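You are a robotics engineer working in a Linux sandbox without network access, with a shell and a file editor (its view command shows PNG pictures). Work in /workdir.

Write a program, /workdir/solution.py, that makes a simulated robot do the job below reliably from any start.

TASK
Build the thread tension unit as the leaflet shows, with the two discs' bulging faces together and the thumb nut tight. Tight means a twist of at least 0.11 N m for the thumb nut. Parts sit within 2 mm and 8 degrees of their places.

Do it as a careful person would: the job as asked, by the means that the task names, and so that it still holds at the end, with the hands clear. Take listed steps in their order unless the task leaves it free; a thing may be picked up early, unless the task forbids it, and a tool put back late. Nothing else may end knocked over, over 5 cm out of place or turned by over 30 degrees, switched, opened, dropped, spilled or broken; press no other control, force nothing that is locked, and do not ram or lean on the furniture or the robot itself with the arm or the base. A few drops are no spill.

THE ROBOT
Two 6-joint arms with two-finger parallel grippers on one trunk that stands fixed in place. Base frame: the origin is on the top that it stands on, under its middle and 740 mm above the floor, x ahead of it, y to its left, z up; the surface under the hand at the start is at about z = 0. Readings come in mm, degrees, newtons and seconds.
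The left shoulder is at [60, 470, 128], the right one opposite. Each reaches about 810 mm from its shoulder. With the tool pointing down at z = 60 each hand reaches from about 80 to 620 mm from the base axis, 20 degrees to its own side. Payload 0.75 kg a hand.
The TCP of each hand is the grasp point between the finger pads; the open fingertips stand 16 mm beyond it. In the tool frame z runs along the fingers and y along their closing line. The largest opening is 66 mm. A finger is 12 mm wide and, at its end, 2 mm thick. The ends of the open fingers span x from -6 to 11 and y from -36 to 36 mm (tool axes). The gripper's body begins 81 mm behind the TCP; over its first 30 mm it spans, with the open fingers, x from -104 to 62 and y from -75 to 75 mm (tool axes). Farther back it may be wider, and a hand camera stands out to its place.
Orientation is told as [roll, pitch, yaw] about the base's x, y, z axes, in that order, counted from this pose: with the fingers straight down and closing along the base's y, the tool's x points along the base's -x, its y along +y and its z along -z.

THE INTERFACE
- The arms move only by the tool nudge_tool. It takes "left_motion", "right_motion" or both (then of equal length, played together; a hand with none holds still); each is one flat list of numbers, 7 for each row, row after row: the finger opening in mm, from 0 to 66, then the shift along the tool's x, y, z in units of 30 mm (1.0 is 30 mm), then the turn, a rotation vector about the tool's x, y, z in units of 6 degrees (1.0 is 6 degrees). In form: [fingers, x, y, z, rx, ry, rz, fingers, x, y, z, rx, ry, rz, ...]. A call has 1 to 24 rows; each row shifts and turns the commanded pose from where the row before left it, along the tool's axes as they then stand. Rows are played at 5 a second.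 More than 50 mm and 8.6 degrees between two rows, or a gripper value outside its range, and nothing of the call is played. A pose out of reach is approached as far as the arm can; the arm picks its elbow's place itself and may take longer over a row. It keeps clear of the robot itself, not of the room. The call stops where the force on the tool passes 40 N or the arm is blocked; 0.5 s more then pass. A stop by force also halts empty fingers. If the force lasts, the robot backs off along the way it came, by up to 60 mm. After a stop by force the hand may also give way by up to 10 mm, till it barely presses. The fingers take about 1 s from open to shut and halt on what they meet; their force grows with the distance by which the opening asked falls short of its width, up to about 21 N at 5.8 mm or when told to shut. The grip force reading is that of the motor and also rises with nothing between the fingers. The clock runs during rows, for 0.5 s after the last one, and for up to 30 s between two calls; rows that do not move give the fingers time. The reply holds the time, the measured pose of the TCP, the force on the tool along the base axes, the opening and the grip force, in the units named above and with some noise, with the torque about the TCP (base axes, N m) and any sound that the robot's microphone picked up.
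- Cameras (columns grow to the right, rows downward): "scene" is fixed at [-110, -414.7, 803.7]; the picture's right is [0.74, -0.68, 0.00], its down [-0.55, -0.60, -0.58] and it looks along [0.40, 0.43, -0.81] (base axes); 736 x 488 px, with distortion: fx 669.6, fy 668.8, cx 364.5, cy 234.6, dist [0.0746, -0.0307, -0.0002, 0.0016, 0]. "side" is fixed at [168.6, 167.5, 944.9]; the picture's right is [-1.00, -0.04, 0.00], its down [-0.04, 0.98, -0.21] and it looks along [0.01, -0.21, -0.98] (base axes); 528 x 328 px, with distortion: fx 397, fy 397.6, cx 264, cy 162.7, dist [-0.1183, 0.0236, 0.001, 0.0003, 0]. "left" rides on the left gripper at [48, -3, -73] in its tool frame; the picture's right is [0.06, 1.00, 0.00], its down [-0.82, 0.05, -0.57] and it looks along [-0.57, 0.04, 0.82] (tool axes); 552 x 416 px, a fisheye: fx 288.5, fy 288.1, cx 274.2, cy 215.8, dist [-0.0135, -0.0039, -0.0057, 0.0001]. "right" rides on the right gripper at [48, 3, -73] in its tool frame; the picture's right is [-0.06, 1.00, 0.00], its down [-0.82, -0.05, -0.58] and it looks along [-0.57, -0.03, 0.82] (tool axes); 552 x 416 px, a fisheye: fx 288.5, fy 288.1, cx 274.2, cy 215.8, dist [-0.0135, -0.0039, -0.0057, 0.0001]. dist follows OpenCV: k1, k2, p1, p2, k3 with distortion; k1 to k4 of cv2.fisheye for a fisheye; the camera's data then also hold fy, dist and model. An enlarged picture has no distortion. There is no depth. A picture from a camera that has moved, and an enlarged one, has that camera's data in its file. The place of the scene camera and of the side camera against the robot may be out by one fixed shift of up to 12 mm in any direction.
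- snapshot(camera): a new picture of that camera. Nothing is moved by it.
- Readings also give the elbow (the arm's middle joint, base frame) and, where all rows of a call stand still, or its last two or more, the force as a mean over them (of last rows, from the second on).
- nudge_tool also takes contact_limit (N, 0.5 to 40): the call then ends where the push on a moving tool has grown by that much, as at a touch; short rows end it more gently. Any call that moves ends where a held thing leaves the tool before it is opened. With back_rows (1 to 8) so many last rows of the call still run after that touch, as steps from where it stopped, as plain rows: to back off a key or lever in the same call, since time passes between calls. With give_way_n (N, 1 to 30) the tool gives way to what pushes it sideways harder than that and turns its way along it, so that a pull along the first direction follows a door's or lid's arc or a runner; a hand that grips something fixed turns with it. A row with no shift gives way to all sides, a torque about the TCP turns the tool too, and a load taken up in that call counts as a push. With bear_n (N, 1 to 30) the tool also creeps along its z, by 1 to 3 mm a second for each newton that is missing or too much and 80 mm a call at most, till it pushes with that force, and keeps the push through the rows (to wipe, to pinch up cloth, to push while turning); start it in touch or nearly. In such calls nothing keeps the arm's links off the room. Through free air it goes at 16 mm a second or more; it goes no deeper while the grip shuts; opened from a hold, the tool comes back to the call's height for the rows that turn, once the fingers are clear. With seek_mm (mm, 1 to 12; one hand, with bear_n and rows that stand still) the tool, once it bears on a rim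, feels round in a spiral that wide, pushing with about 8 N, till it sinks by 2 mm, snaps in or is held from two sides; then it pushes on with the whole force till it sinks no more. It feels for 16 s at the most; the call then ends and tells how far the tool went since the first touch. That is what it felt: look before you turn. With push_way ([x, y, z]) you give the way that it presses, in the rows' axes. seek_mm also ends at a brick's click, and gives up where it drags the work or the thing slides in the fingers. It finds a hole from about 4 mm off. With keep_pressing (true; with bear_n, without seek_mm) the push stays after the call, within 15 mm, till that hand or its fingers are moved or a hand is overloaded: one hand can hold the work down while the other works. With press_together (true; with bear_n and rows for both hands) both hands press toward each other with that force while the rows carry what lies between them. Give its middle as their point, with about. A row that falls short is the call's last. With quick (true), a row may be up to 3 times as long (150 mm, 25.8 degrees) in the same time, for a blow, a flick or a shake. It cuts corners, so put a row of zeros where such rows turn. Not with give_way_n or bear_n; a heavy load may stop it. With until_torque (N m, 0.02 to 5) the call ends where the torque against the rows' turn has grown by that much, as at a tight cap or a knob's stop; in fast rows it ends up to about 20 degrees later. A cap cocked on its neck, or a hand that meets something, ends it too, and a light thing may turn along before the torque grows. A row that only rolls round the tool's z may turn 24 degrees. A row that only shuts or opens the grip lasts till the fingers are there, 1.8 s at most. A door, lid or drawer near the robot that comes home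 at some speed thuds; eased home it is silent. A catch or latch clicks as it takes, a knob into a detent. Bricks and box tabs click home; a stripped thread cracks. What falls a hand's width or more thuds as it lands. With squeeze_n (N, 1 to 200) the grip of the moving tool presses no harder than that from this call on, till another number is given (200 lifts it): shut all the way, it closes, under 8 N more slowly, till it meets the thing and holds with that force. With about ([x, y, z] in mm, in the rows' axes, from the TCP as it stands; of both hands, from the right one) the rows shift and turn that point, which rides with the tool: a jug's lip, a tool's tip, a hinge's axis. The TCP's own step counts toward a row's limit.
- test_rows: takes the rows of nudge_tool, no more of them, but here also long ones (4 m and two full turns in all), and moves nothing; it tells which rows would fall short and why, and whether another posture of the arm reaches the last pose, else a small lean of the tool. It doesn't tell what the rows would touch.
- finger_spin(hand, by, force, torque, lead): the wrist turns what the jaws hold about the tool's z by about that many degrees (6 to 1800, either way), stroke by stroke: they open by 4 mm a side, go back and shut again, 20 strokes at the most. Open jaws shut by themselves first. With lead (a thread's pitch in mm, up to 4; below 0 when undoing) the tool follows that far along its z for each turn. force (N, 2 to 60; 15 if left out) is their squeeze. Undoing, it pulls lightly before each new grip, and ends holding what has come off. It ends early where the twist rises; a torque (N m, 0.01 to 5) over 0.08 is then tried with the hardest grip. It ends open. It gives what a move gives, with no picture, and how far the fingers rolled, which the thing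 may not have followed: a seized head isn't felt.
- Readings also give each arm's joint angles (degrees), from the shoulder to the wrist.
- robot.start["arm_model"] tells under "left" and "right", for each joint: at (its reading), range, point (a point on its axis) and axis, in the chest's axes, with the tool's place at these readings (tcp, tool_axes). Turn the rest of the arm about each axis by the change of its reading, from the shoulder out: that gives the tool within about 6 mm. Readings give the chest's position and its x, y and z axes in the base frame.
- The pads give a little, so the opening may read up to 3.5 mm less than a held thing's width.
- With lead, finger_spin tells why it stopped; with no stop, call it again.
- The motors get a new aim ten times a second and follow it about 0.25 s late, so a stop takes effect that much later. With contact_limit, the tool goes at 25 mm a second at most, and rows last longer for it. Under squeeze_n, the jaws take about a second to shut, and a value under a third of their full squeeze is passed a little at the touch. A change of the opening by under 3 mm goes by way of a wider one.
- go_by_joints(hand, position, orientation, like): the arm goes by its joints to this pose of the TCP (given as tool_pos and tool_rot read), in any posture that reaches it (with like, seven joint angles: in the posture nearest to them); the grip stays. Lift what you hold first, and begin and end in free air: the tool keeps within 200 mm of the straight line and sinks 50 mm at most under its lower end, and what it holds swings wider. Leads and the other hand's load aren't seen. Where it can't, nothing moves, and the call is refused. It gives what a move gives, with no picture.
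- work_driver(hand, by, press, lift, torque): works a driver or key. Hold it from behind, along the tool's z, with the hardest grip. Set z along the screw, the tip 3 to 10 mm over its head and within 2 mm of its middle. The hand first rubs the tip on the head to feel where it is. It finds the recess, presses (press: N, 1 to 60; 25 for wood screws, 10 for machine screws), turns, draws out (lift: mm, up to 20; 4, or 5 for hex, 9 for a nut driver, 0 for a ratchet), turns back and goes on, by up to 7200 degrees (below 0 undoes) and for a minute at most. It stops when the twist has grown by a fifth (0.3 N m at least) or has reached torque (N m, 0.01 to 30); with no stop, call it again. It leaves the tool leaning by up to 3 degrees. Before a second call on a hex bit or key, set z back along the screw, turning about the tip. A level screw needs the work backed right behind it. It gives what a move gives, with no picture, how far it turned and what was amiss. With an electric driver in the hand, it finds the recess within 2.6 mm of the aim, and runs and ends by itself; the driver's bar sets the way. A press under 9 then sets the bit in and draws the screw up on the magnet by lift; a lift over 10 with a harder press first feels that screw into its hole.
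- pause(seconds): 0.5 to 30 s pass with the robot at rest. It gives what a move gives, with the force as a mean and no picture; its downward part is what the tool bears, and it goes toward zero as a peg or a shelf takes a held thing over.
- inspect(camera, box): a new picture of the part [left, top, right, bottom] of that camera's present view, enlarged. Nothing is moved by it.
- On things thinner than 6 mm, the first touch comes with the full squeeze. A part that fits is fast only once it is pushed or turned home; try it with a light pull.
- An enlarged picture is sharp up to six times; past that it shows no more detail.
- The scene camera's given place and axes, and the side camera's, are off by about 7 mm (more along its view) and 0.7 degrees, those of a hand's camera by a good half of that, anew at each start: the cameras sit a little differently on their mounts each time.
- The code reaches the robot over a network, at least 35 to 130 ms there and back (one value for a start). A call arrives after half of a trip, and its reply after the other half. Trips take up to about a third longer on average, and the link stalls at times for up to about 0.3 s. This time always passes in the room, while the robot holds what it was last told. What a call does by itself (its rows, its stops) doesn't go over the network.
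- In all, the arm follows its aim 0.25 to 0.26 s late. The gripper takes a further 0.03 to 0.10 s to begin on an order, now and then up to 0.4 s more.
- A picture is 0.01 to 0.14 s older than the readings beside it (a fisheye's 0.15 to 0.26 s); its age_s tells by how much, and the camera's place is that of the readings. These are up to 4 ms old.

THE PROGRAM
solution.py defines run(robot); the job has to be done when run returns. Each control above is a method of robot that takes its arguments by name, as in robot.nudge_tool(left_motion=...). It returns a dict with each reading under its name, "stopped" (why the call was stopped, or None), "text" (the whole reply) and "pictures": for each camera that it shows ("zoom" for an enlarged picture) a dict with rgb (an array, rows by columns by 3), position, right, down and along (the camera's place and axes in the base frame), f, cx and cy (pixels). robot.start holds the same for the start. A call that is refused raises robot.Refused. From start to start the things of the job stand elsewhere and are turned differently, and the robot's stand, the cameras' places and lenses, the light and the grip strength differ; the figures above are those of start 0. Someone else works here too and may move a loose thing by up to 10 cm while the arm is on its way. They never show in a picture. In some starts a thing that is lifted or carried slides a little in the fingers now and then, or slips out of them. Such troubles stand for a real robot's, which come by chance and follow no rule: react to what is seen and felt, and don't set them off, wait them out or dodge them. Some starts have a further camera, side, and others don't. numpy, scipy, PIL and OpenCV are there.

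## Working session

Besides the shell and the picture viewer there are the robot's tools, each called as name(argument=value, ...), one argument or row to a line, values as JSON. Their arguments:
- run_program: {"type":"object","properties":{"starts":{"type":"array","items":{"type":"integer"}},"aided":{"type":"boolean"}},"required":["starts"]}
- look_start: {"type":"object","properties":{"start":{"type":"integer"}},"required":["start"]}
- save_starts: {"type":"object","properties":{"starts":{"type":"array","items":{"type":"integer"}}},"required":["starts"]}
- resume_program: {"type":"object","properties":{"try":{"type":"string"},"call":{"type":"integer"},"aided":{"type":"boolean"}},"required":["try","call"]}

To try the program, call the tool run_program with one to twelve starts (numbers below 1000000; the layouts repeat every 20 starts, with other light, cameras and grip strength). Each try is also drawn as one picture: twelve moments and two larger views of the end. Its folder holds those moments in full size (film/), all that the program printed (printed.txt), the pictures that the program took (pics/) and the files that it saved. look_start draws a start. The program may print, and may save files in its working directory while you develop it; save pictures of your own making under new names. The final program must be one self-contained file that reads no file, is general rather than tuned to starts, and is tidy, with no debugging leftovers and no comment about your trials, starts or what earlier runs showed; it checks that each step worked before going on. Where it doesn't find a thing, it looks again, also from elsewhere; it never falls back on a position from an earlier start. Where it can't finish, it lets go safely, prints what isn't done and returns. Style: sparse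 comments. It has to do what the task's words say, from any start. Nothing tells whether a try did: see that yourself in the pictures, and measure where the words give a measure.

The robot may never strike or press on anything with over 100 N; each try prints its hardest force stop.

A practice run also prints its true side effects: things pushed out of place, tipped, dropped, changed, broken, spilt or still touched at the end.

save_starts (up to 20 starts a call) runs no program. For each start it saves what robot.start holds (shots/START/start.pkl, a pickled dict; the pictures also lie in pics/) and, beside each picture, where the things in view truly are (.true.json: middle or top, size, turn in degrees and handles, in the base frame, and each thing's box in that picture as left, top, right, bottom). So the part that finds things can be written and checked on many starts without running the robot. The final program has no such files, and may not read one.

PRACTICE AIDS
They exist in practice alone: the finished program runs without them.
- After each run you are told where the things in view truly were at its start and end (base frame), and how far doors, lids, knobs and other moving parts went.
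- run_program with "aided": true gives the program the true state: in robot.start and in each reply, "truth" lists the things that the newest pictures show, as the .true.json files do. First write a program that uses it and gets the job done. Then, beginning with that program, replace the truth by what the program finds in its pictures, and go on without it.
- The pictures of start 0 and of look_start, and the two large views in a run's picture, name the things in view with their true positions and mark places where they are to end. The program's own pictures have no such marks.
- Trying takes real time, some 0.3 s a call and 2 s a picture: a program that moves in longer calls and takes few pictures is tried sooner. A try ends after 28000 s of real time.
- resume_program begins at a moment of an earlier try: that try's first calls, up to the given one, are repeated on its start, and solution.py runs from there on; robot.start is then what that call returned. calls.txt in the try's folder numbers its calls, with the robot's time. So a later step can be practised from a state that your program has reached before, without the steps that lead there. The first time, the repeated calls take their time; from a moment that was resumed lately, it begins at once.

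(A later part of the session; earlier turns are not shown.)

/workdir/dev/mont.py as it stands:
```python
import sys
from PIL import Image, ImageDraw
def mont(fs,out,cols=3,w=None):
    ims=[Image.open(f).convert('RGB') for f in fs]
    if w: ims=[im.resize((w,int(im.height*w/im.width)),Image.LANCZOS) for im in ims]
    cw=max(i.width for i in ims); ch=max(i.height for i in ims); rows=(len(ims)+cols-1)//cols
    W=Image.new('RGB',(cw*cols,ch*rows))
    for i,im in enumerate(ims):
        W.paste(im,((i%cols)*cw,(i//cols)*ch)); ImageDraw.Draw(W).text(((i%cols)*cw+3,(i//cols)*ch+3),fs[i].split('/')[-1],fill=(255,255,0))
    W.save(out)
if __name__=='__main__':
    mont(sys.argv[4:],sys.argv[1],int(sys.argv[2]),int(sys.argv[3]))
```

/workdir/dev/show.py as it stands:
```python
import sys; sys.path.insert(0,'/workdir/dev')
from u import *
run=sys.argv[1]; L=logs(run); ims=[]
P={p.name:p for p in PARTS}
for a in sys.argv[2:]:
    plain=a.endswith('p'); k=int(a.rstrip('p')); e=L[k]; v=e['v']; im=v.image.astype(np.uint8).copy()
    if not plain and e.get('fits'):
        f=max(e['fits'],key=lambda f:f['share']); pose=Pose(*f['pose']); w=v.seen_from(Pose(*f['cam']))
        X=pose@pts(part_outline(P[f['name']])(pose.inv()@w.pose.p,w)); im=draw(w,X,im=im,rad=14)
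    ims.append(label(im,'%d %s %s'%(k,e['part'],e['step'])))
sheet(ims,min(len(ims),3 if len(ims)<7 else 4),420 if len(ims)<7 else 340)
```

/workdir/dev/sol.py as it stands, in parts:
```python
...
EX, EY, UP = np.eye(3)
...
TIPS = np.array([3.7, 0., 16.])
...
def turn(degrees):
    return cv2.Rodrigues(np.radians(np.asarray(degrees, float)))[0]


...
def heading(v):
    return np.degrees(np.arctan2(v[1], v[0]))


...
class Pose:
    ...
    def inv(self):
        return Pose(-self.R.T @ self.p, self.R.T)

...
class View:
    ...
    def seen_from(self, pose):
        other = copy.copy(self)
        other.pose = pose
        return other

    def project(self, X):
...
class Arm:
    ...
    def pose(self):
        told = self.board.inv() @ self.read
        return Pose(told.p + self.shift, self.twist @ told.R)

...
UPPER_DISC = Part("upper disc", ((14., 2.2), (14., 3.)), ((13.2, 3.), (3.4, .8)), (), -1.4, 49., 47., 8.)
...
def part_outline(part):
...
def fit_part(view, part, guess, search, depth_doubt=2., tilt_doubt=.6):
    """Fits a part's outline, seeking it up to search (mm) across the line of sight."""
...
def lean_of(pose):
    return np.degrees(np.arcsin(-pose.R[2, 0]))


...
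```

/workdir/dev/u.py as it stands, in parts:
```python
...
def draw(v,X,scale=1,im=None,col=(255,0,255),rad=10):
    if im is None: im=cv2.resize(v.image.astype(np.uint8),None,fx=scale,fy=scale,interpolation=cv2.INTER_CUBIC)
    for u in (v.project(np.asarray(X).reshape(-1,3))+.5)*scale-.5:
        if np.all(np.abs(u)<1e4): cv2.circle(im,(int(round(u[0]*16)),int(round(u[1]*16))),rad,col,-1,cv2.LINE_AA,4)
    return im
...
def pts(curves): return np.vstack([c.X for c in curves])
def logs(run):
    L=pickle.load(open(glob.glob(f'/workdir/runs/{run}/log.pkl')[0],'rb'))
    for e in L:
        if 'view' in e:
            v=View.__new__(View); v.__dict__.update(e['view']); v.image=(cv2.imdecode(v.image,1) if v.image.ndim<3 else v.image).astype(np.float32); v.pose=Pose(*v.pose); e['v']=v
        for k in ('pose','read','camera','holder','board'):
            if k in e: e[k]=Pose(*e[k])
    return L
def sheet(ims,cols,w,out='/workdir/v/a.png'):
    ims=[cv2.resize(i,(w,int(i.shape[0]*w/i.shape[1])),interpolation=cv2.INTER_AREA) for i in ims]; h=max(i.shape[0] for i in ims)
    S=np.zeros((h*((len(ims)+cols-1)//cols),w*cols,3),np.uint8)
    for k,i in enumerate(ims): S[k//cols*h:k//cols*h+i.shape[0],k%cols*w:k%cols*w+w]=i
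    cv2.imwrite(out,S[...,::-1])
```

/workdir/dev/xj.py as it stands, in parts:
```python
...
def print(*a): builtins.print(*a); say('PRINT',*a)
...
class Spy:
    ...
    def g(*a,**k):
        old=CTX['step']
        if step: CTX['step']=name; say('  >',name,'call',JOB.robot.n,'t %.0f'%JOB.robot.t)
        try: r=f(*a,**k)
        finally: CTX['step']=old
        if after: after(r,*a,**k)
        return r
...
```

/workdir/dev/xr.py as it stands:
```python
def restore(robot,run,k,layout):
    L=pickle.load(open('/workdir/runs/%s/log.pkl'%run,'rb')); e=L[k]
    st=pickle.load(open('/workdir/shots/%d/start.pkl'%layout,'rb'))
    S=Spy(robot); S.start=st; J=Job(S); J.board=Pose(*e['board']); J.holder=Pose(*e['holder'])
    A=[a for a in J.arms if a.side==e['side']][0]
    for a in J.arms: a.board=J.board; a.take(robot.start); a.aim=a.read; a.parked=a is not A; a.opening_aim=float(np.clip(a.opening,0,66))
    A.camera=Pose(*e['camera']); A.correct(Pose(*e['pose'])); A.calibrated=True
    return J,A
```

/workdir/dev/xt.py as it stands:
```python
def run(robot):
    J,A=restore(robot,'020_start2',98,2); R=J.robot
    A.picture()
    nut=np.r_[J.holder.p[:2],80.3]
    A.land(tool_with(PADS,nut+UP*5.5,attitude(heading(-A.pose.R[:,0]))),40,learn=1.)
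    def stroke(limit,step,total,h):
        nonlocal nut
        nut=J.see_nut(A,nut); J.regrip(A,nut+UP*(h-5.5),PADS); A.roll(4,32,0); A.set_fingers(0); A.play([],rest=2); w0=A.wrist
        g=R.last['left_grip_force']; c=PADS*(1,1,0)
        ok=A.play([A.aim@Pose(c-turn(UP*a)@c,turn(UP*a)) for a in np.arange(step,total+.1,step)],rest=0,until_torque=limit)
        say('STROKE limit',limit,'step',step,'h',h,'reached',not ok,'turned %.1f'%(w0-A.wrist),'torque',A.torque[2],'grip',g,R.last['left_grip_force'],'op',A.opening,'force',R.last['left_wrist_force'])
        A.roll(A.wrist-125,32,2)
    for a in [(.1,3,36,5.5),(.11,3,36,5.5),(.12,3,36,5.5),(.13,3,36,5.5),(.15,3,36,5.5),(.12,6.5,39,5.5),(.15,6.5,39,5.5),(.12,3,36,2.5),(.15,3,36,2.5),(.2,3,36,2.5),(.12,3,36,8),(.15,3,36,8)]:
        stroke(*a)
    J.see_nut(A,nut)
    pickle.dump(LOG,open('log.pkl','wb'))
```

```bash
cd /workdir && grep -e STROKE -e '   nut' -e Error -e Trace runs/021_start2/trace.txt | cut -c1-190
```

```text
   nut [ 2.59  0.92 80.03] true [([220.0, 71.0, 86.0], -14.0, 0)] holder [([220.0, 71.0, 51.0], -89.0, 0)]
STROKE limit 0.1 step 3 h 5.5 reached True turned 7.6 torque -0.1 grip 27.8 28.3 op 16.6 force [-1.0, 1.9, -0.6]
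   nut [ 2.88  0.82 80.13] true [([220.0, 71.0, 86.0], -21.0, 0)] holder [([220.0, 71.0, 51.0], -89.0, 0)]
STROKE limit 0.11 step 3 h 5.5 reached True turned 5.1 torque -0.13 grip 28.2 28.5 op 16.5 force [-0.2, 2.3, 0.3]
   nut [ 2.62  0.92 80.07] true [([220.0, 71.0, 86.0], -24.0, 0)] holder [([220.0, 71.0, 51.0], -89.0, 0)]
STROKE limit 0.12 step 3 h 5.5 reached True turned 7.5 torque -0.14 grip 27.8 27.7 op 16.5 force [-0.9, 2.7, 0.8]
   nut [ 2.58  0.99 79.98] true [([220.0, 71.0, 86.0], -27.0, 0)] holder [([220.0, 71.0, 51.0], -89.0, 0)]
STROKE limit 0.13 step 3 h 5.5 reached True turned 7.0 torque -0.11 grip 28.3 28.0 op 16.6 force [-2.4, 3.5, -1.4]
   nut [ 2.75  1.1  80.06] true [([220.0, 71.0, 86.0], -28.0, 0)] holder [([220.0, 71.0, 51.0], -89.0, 0)]
STROKE limit 0.15 step 3 h 5.5 reached True turned 34.2 torque -0.09 grip 28.6 28.1 op 16.8 force [-0.2, 2.5, -0.1]
   nut [ 1.94  0.78 80.24] true [([220.0, 71.0, 86.0], -34.0, 0)] holder [([220.0, 71.0, 51.0], -91.0, 0)]
STROKE limit 0.12 step 6.5 h 5.5 reached True turned 17.0 torque -0.14 grip 28.0 28.1 op 16.6 force [-1.0, 2.9, 0.0]
   nut [ 2.01  0.71 80.15] true [([220.0, 71.0, 86.0], -34.0, 0)] holder [([220.0, 71.0, 51.0], -91.0, 0)]
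STROKE limit 0.15 step 6.5 h 5.5 reached True turned 37.1 torque -0.08 grip 27.7 28.3 op 16.8 force [-1.7, 3.7, -1.3]
   nut [ 1.07  0.4  80.17] true [([219.0, 71.0, 86.0], -37.0, 0)] holder [([219.0, 71.0, 51.0], -92.0, 0)]
STROKE limit 0.12 step 3 h 2.5 reached True turned 17.0 torque -0.16 grip 28.2 27.2 op 16.5 force [-0.5, 3.8, 0.1]
   nut [ 1.12  0.82 80.19] true [([219.0, 71.0, 86.0], -38.0, 0)] holder [([219.0, 71.0, 51.0], -92.0, 0)]
STROKE limit 0.15 step 3 h 2.5 reached False turned 35.2 torque 0.17 grip 27.6 27.9 op 16.6 force [-0.8, 2.5, 2.2]
   nut [ 0.76  0.74 80.24] true [([219.0, 71.0, 86.0], -40.0, 0)] holder [([219.0, 71.0, 51.0], -92.0, 0)]
STROKE limit 0.2 step 3 h 2.5 reached False turned 35.0 torque 0.17 grip 27.6 28.0 op 16.6 force [-2.2, 3.0, 2.1]
   nut [ 0.91  0.64 79.92] true [([219.0, 71.0, 86.0], -42.0, 0)] holder [([219.0, 71.0, 51.0], -92.0, 0)]
STROKE limit 0.12 step 3 h 8 reached True turned 19.2 torque -0.11 grip 27.9 28.3 op 16.6 force [-0.9, 2.5, -1.0]
   nut [ 1.23  0.97 80.02] true [([219.0, 71.0, 86.0], -43.0, 0)] holder [([219.0, 71.0, 51.0], -92.0, 0)]
STROKE limit 0.15 step 3 h 8 reached False turned 34.6 torque 0.16 grip 28.3 28.1 op 16.4 force [-0.2, 0.8, -0.3]
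   nut [ 0.05  0.65 79.96] true [([218.0, 71.0, 86.0], -45.0, 0)] holder [([218.0, 71.0, 51.0], -93.0, 0)]
```

```bash
cd /workdir && cat > dev/t20.py <<'EOF'
from u import *
L=logs('020_start0'); ims=[]
for k in (36,38,39):
    e=L[k]; v=e['v']; f=e['fits'][0]; v=v.seen_from(Pose(*f['cam'])); g=Pose(*f['guess']); tool=e['pose']
    res=[]
    for a in range(-20,21,5):
        for b in (-10,-5,0,5,10):
            R=turn(tool.R[:,1]*a+tool.R[:,0]*b); c=g@(UP*2.6)
            if k>36: c=tool@c0
            P=Pose(c-R@(UP*2.6),R)
            o=fit_part(v,UPPER_DISC,P,4,2.,4.); res.append((o.share,a,b,o))
    res.sort(key=lambda r:-r[0])
    for s,a,b,o in res[:5]: print(k,'%.2f'%s,a,b,'in tool',tool.inv()@(o.pose@(UP*2.6))-TIPS,'axis',tool.R.T@o.pose.R[:,2],'base',e['board']@(o.pose@(UP*1.5)))
    o=res[0][3]; c0=tool.inv()@(o.pose@(UP*2.6))
    X=o.pose@pts(part_outline(UPPER_DISC)(o.pose.inv()@v.pose.p,v)); u=v.project(o.pose.p).astype(int); im=draw(v,X,scale=2,rad=16); ims.append(im[2*u[1]-280:2*u[1]+280,2*u[0]-280:2*u[0]+280])
sheet(ims,3,450)
EOF
cd dev && python3 t20.py
```

```text
36 0.87 -5 10 in tool [-0.99  0.09 -4.71] axis [ 0.01  0.18 -0.98] base [217.32  20.9  106.56]
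36 0.86 0 10 in tool [-0.97  0.08 -4.75] axis [ 0.01  0.18 -0.98] base [217.31  20.91 106.6 ]
36 0.60 0 5 in tool [-1.5   0.25 -3.08] axis [-0.01  0.14 -0.99] base [217.67  20.51 104.92]
36 0.59 -10 10 in tool [-3.54  0.25  0.59] axis [ 0.14  0.15 -0.98] base [218.33  18.42 101.25]
36 0.59 -5 5 in tool [-1.95  0.41 -2.25] axis [ 0.03  0.14 -0.99] base [217.97  20.1  104.08]
38 0.87 5 5 in tool [-0.97  0.09 -4.75] axis [ 0.01  0.18 -0.98] base [216.66  24.1   99.33]
38 0.86 0 10 in tool [-0.98  0.09 -4.72] axis [ 0.01  0.18 -0.98] base [216.67  24.09  99.3 ]
38 0.86 5 10 in tool [-0.97  0.09 -4.76] axis [ 0.01  0.18 -0.98] base [216.66  24.1   99.34]
38 0.86 10 10 in tool [-0.95  0.08 -4.79] axis [ 0.01  0.18 -0.98] base [216.65  24.12  99.37]
38 0.62 10 5 in tool [-2.46 -0.11 -2.93] axis [-0.02  0.13 -0.99] base [216.94  22.89  97.34]
39 0.86 5 5 in tool [-0.99  0.09 -4.71] axis [ 0.01  0.18 -0.98] base [216.98  25.39  93.54]
39 0.86 10 10 in tool [-0.96  0.09 -4.77] axis [ 0.01  0.18 -0.98] base [216.96  25.41  93.61]
39 0.85 5 10 in tool [-0.98  0.09 -4.73] axis [ 0.01  0.18 -0.98] base [216.97  25.4   93.56]
39 0.85 10 5 in tool [-0.97  0.09 -4.75] axis [ 0.01  0.18 -0.98] base [216.97  25.4   93.59]
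39 0.65 0 10 in tool [-2.32 -0.13 -2.11] axis [ 0.06  0.19 -0.98] base [217.09  24.35  90.79]
```

View /workdir/v/a.png

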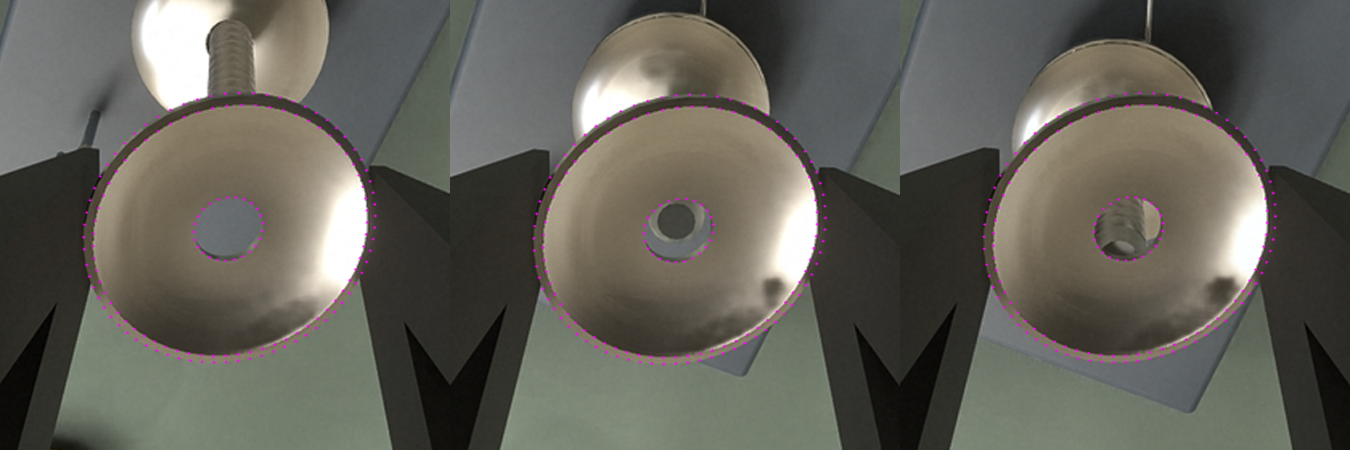

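```bash
cd /workdir && python3 dev/show.py 020_start7 51 53 55p 57p 74 && cp v/a.png v/b.png && python3 dev/show.py 020_start2 70p 71p 72p && python3 - <<'EOF'
import sys; sys.path.insert(0,'/workdir/dev')
from u import *
L=logs('020_start7')
for k in (50,51,52,53,54,55,56,57,74):
    e=L[k]; print(k,e['step'],e.get('op'),[(t['centre'],t['yaw'],t['tilt']) for t in e['truth'] if 'beehive' in t['name']], e['board']@(e['pose']@TIPS), 'lean %.0f yaw %.0f'%(lean_of(e['pose']),heading(-e['pose'].R[:,0])),[e['board']@(Pose(*f['pose'])@(UP*9)) for f in e.get('fits',[])],[heading(f['pose'][1][:,2]) for f in e.get('fits',[])])
import collections
S=collections.defaultdict(list)
for s in (0,2,4,6,7,9):
    for e in logs('020_start%d'%s):
        for f in e.get('fits',[])[:1]: S[(f['name'],e['step'])].append(round(f['share'],2))
for k in sorted(S): print(k,np.percentile(S[k],[0,25,50,100]),len(S[k]))
L=logs('020_start2'); e=L[70]; print(e['step'],[(t['centre']) for t in e['truth'] if 'nut' in t['name']],e['board']@(e['pose']@TIPS))
EOF
python3 dev/mont.py v/c.png 1 1260 v/b.png v/a.png
```

```text
50 hover 38.1 [([162.0, 229.0, 7.0], 100.0, 103)] [154.97 224.25  30.03] lean 0 yaw -69 [] []
51 hover 38.1 [([162.0, 229.0, 7.0], 100.0, 103)] [155.15 224.04  30.2 ] lean 0 yaw -69 [array([156.91, 223.62,   5.97])] [np.float64(178.62927915887832)]
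52 hover 38.1 [([162.0, 229.0, 7.0], 100.0, 103)] [160.05 221.19  30.02] lean -36 yaw 179 [] []
53 hover 38.1 [([162.0, 229.0, 7.0], 100.0, 103)] [160.05 221.19  30.02] lean -36 yaw 179 [array([165.61, 230.5 ,   1.24])] [np.float64(-178.3422196130898)]
54 set_down 15.4 [([230.0, 270.0, 42.0], -157.0, 18)] [236.37 266.77  34.69] lean 47 yaw -35 [] []
55 set_down 38.5 [([216.0, 282.0, 19.0], -100.0, 103)] [237.15 269.03  64.15] lean 47 yaw -34 [] []
56 hover 38.5 [([216.0, 282.0, 19.0], -100.0, 103)] [230.95 260.28  43.26] lean 1 yaw -50 [] []
57 hover 38.5 [([216.0, 282.0, 19.0], -100.0, 103)] [231.58 260.14  44.5 ] lean 2 yaw -50 [] []
74 hover 38.5 [([216.0, 282.0, 19.0], -100.0, 103)] [212.27 275.16  42.82] lean 0 yaw -52 [array([205.04, 274.36,  15.73])] [np.float64(158.95282415382536)]
('dial', 'align') [0.62 0.66 0.67 0.74] 11
('dial', 'hover') [0.69 0.72 0.75 0.75] 3
('dial', 'is_seated') [0.73 0.73 0.73 0.76] 3
('dial', 'thread') [0.64 0.67 0.69 0.71] 3
('lower disc', 'align') [0.48 0.76 0.79 0.92] 25
('lower disc', 'hover') [0.87 0.9  0.92 0.98] 6
('lower disc', 'is_seated') [0.77 0.81 0.81 0.91] 6
('lower disc', 'thread') [0.55 0.69 0.76 0.87] 9
('spring', 'align') [0.67 0.69 0.74 0.76] 7
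('spring', 'hover') [0.57 0.6  0.67 0.8 ] 22
('spring', 'thread') [0.67 0.67 0.67 0.72] 3
('spring cup', 'align') [0.84 0.88 0.91 0.93] 18
('spring cup', 'hover') [0.86 0.88 0.89 0.93] 6
('spring cup', 'is_seated') [0.82 0.84 0.85 0.87] 6
('spring cup', 'thread') [0.8  0.82 0.85 0.89] 6
('stop washer', 'align') [0.69 0.7  0.71 0.81] 15
('stop washer', 'hover') [0.77 0.81 0.86 0.89] 3
('stop washer', 'is_seated') [0.71 0.72 0.73 0.77] 3
('stop washer', 'thread') [0.63 0.68 0.7  0.71] 4
('thumb nut', 'align') [0.66 0.69 0.71 0.78] 7
('thumb nut', 'hover') [0.69 0.7  0.72 0.77] 3
('thumb nut', 'screw_on') [0.57 0.61 0.64 0.75] 47
('upper disc', 'align') [0.45 0.83 0.86 0.9 ] 19
('upper disc', 'hover') [0.86 0.91 0.92 0.95] 6
('upper disc', 'is_seated') [0.47 0.8  0.81 0.87] 6
('upper disc', 'thread') [0.6  0.78 0.8  0.84] 6
hover [[351.0, 184.0, 18.0]] [286.57 194.14  35.55]
```

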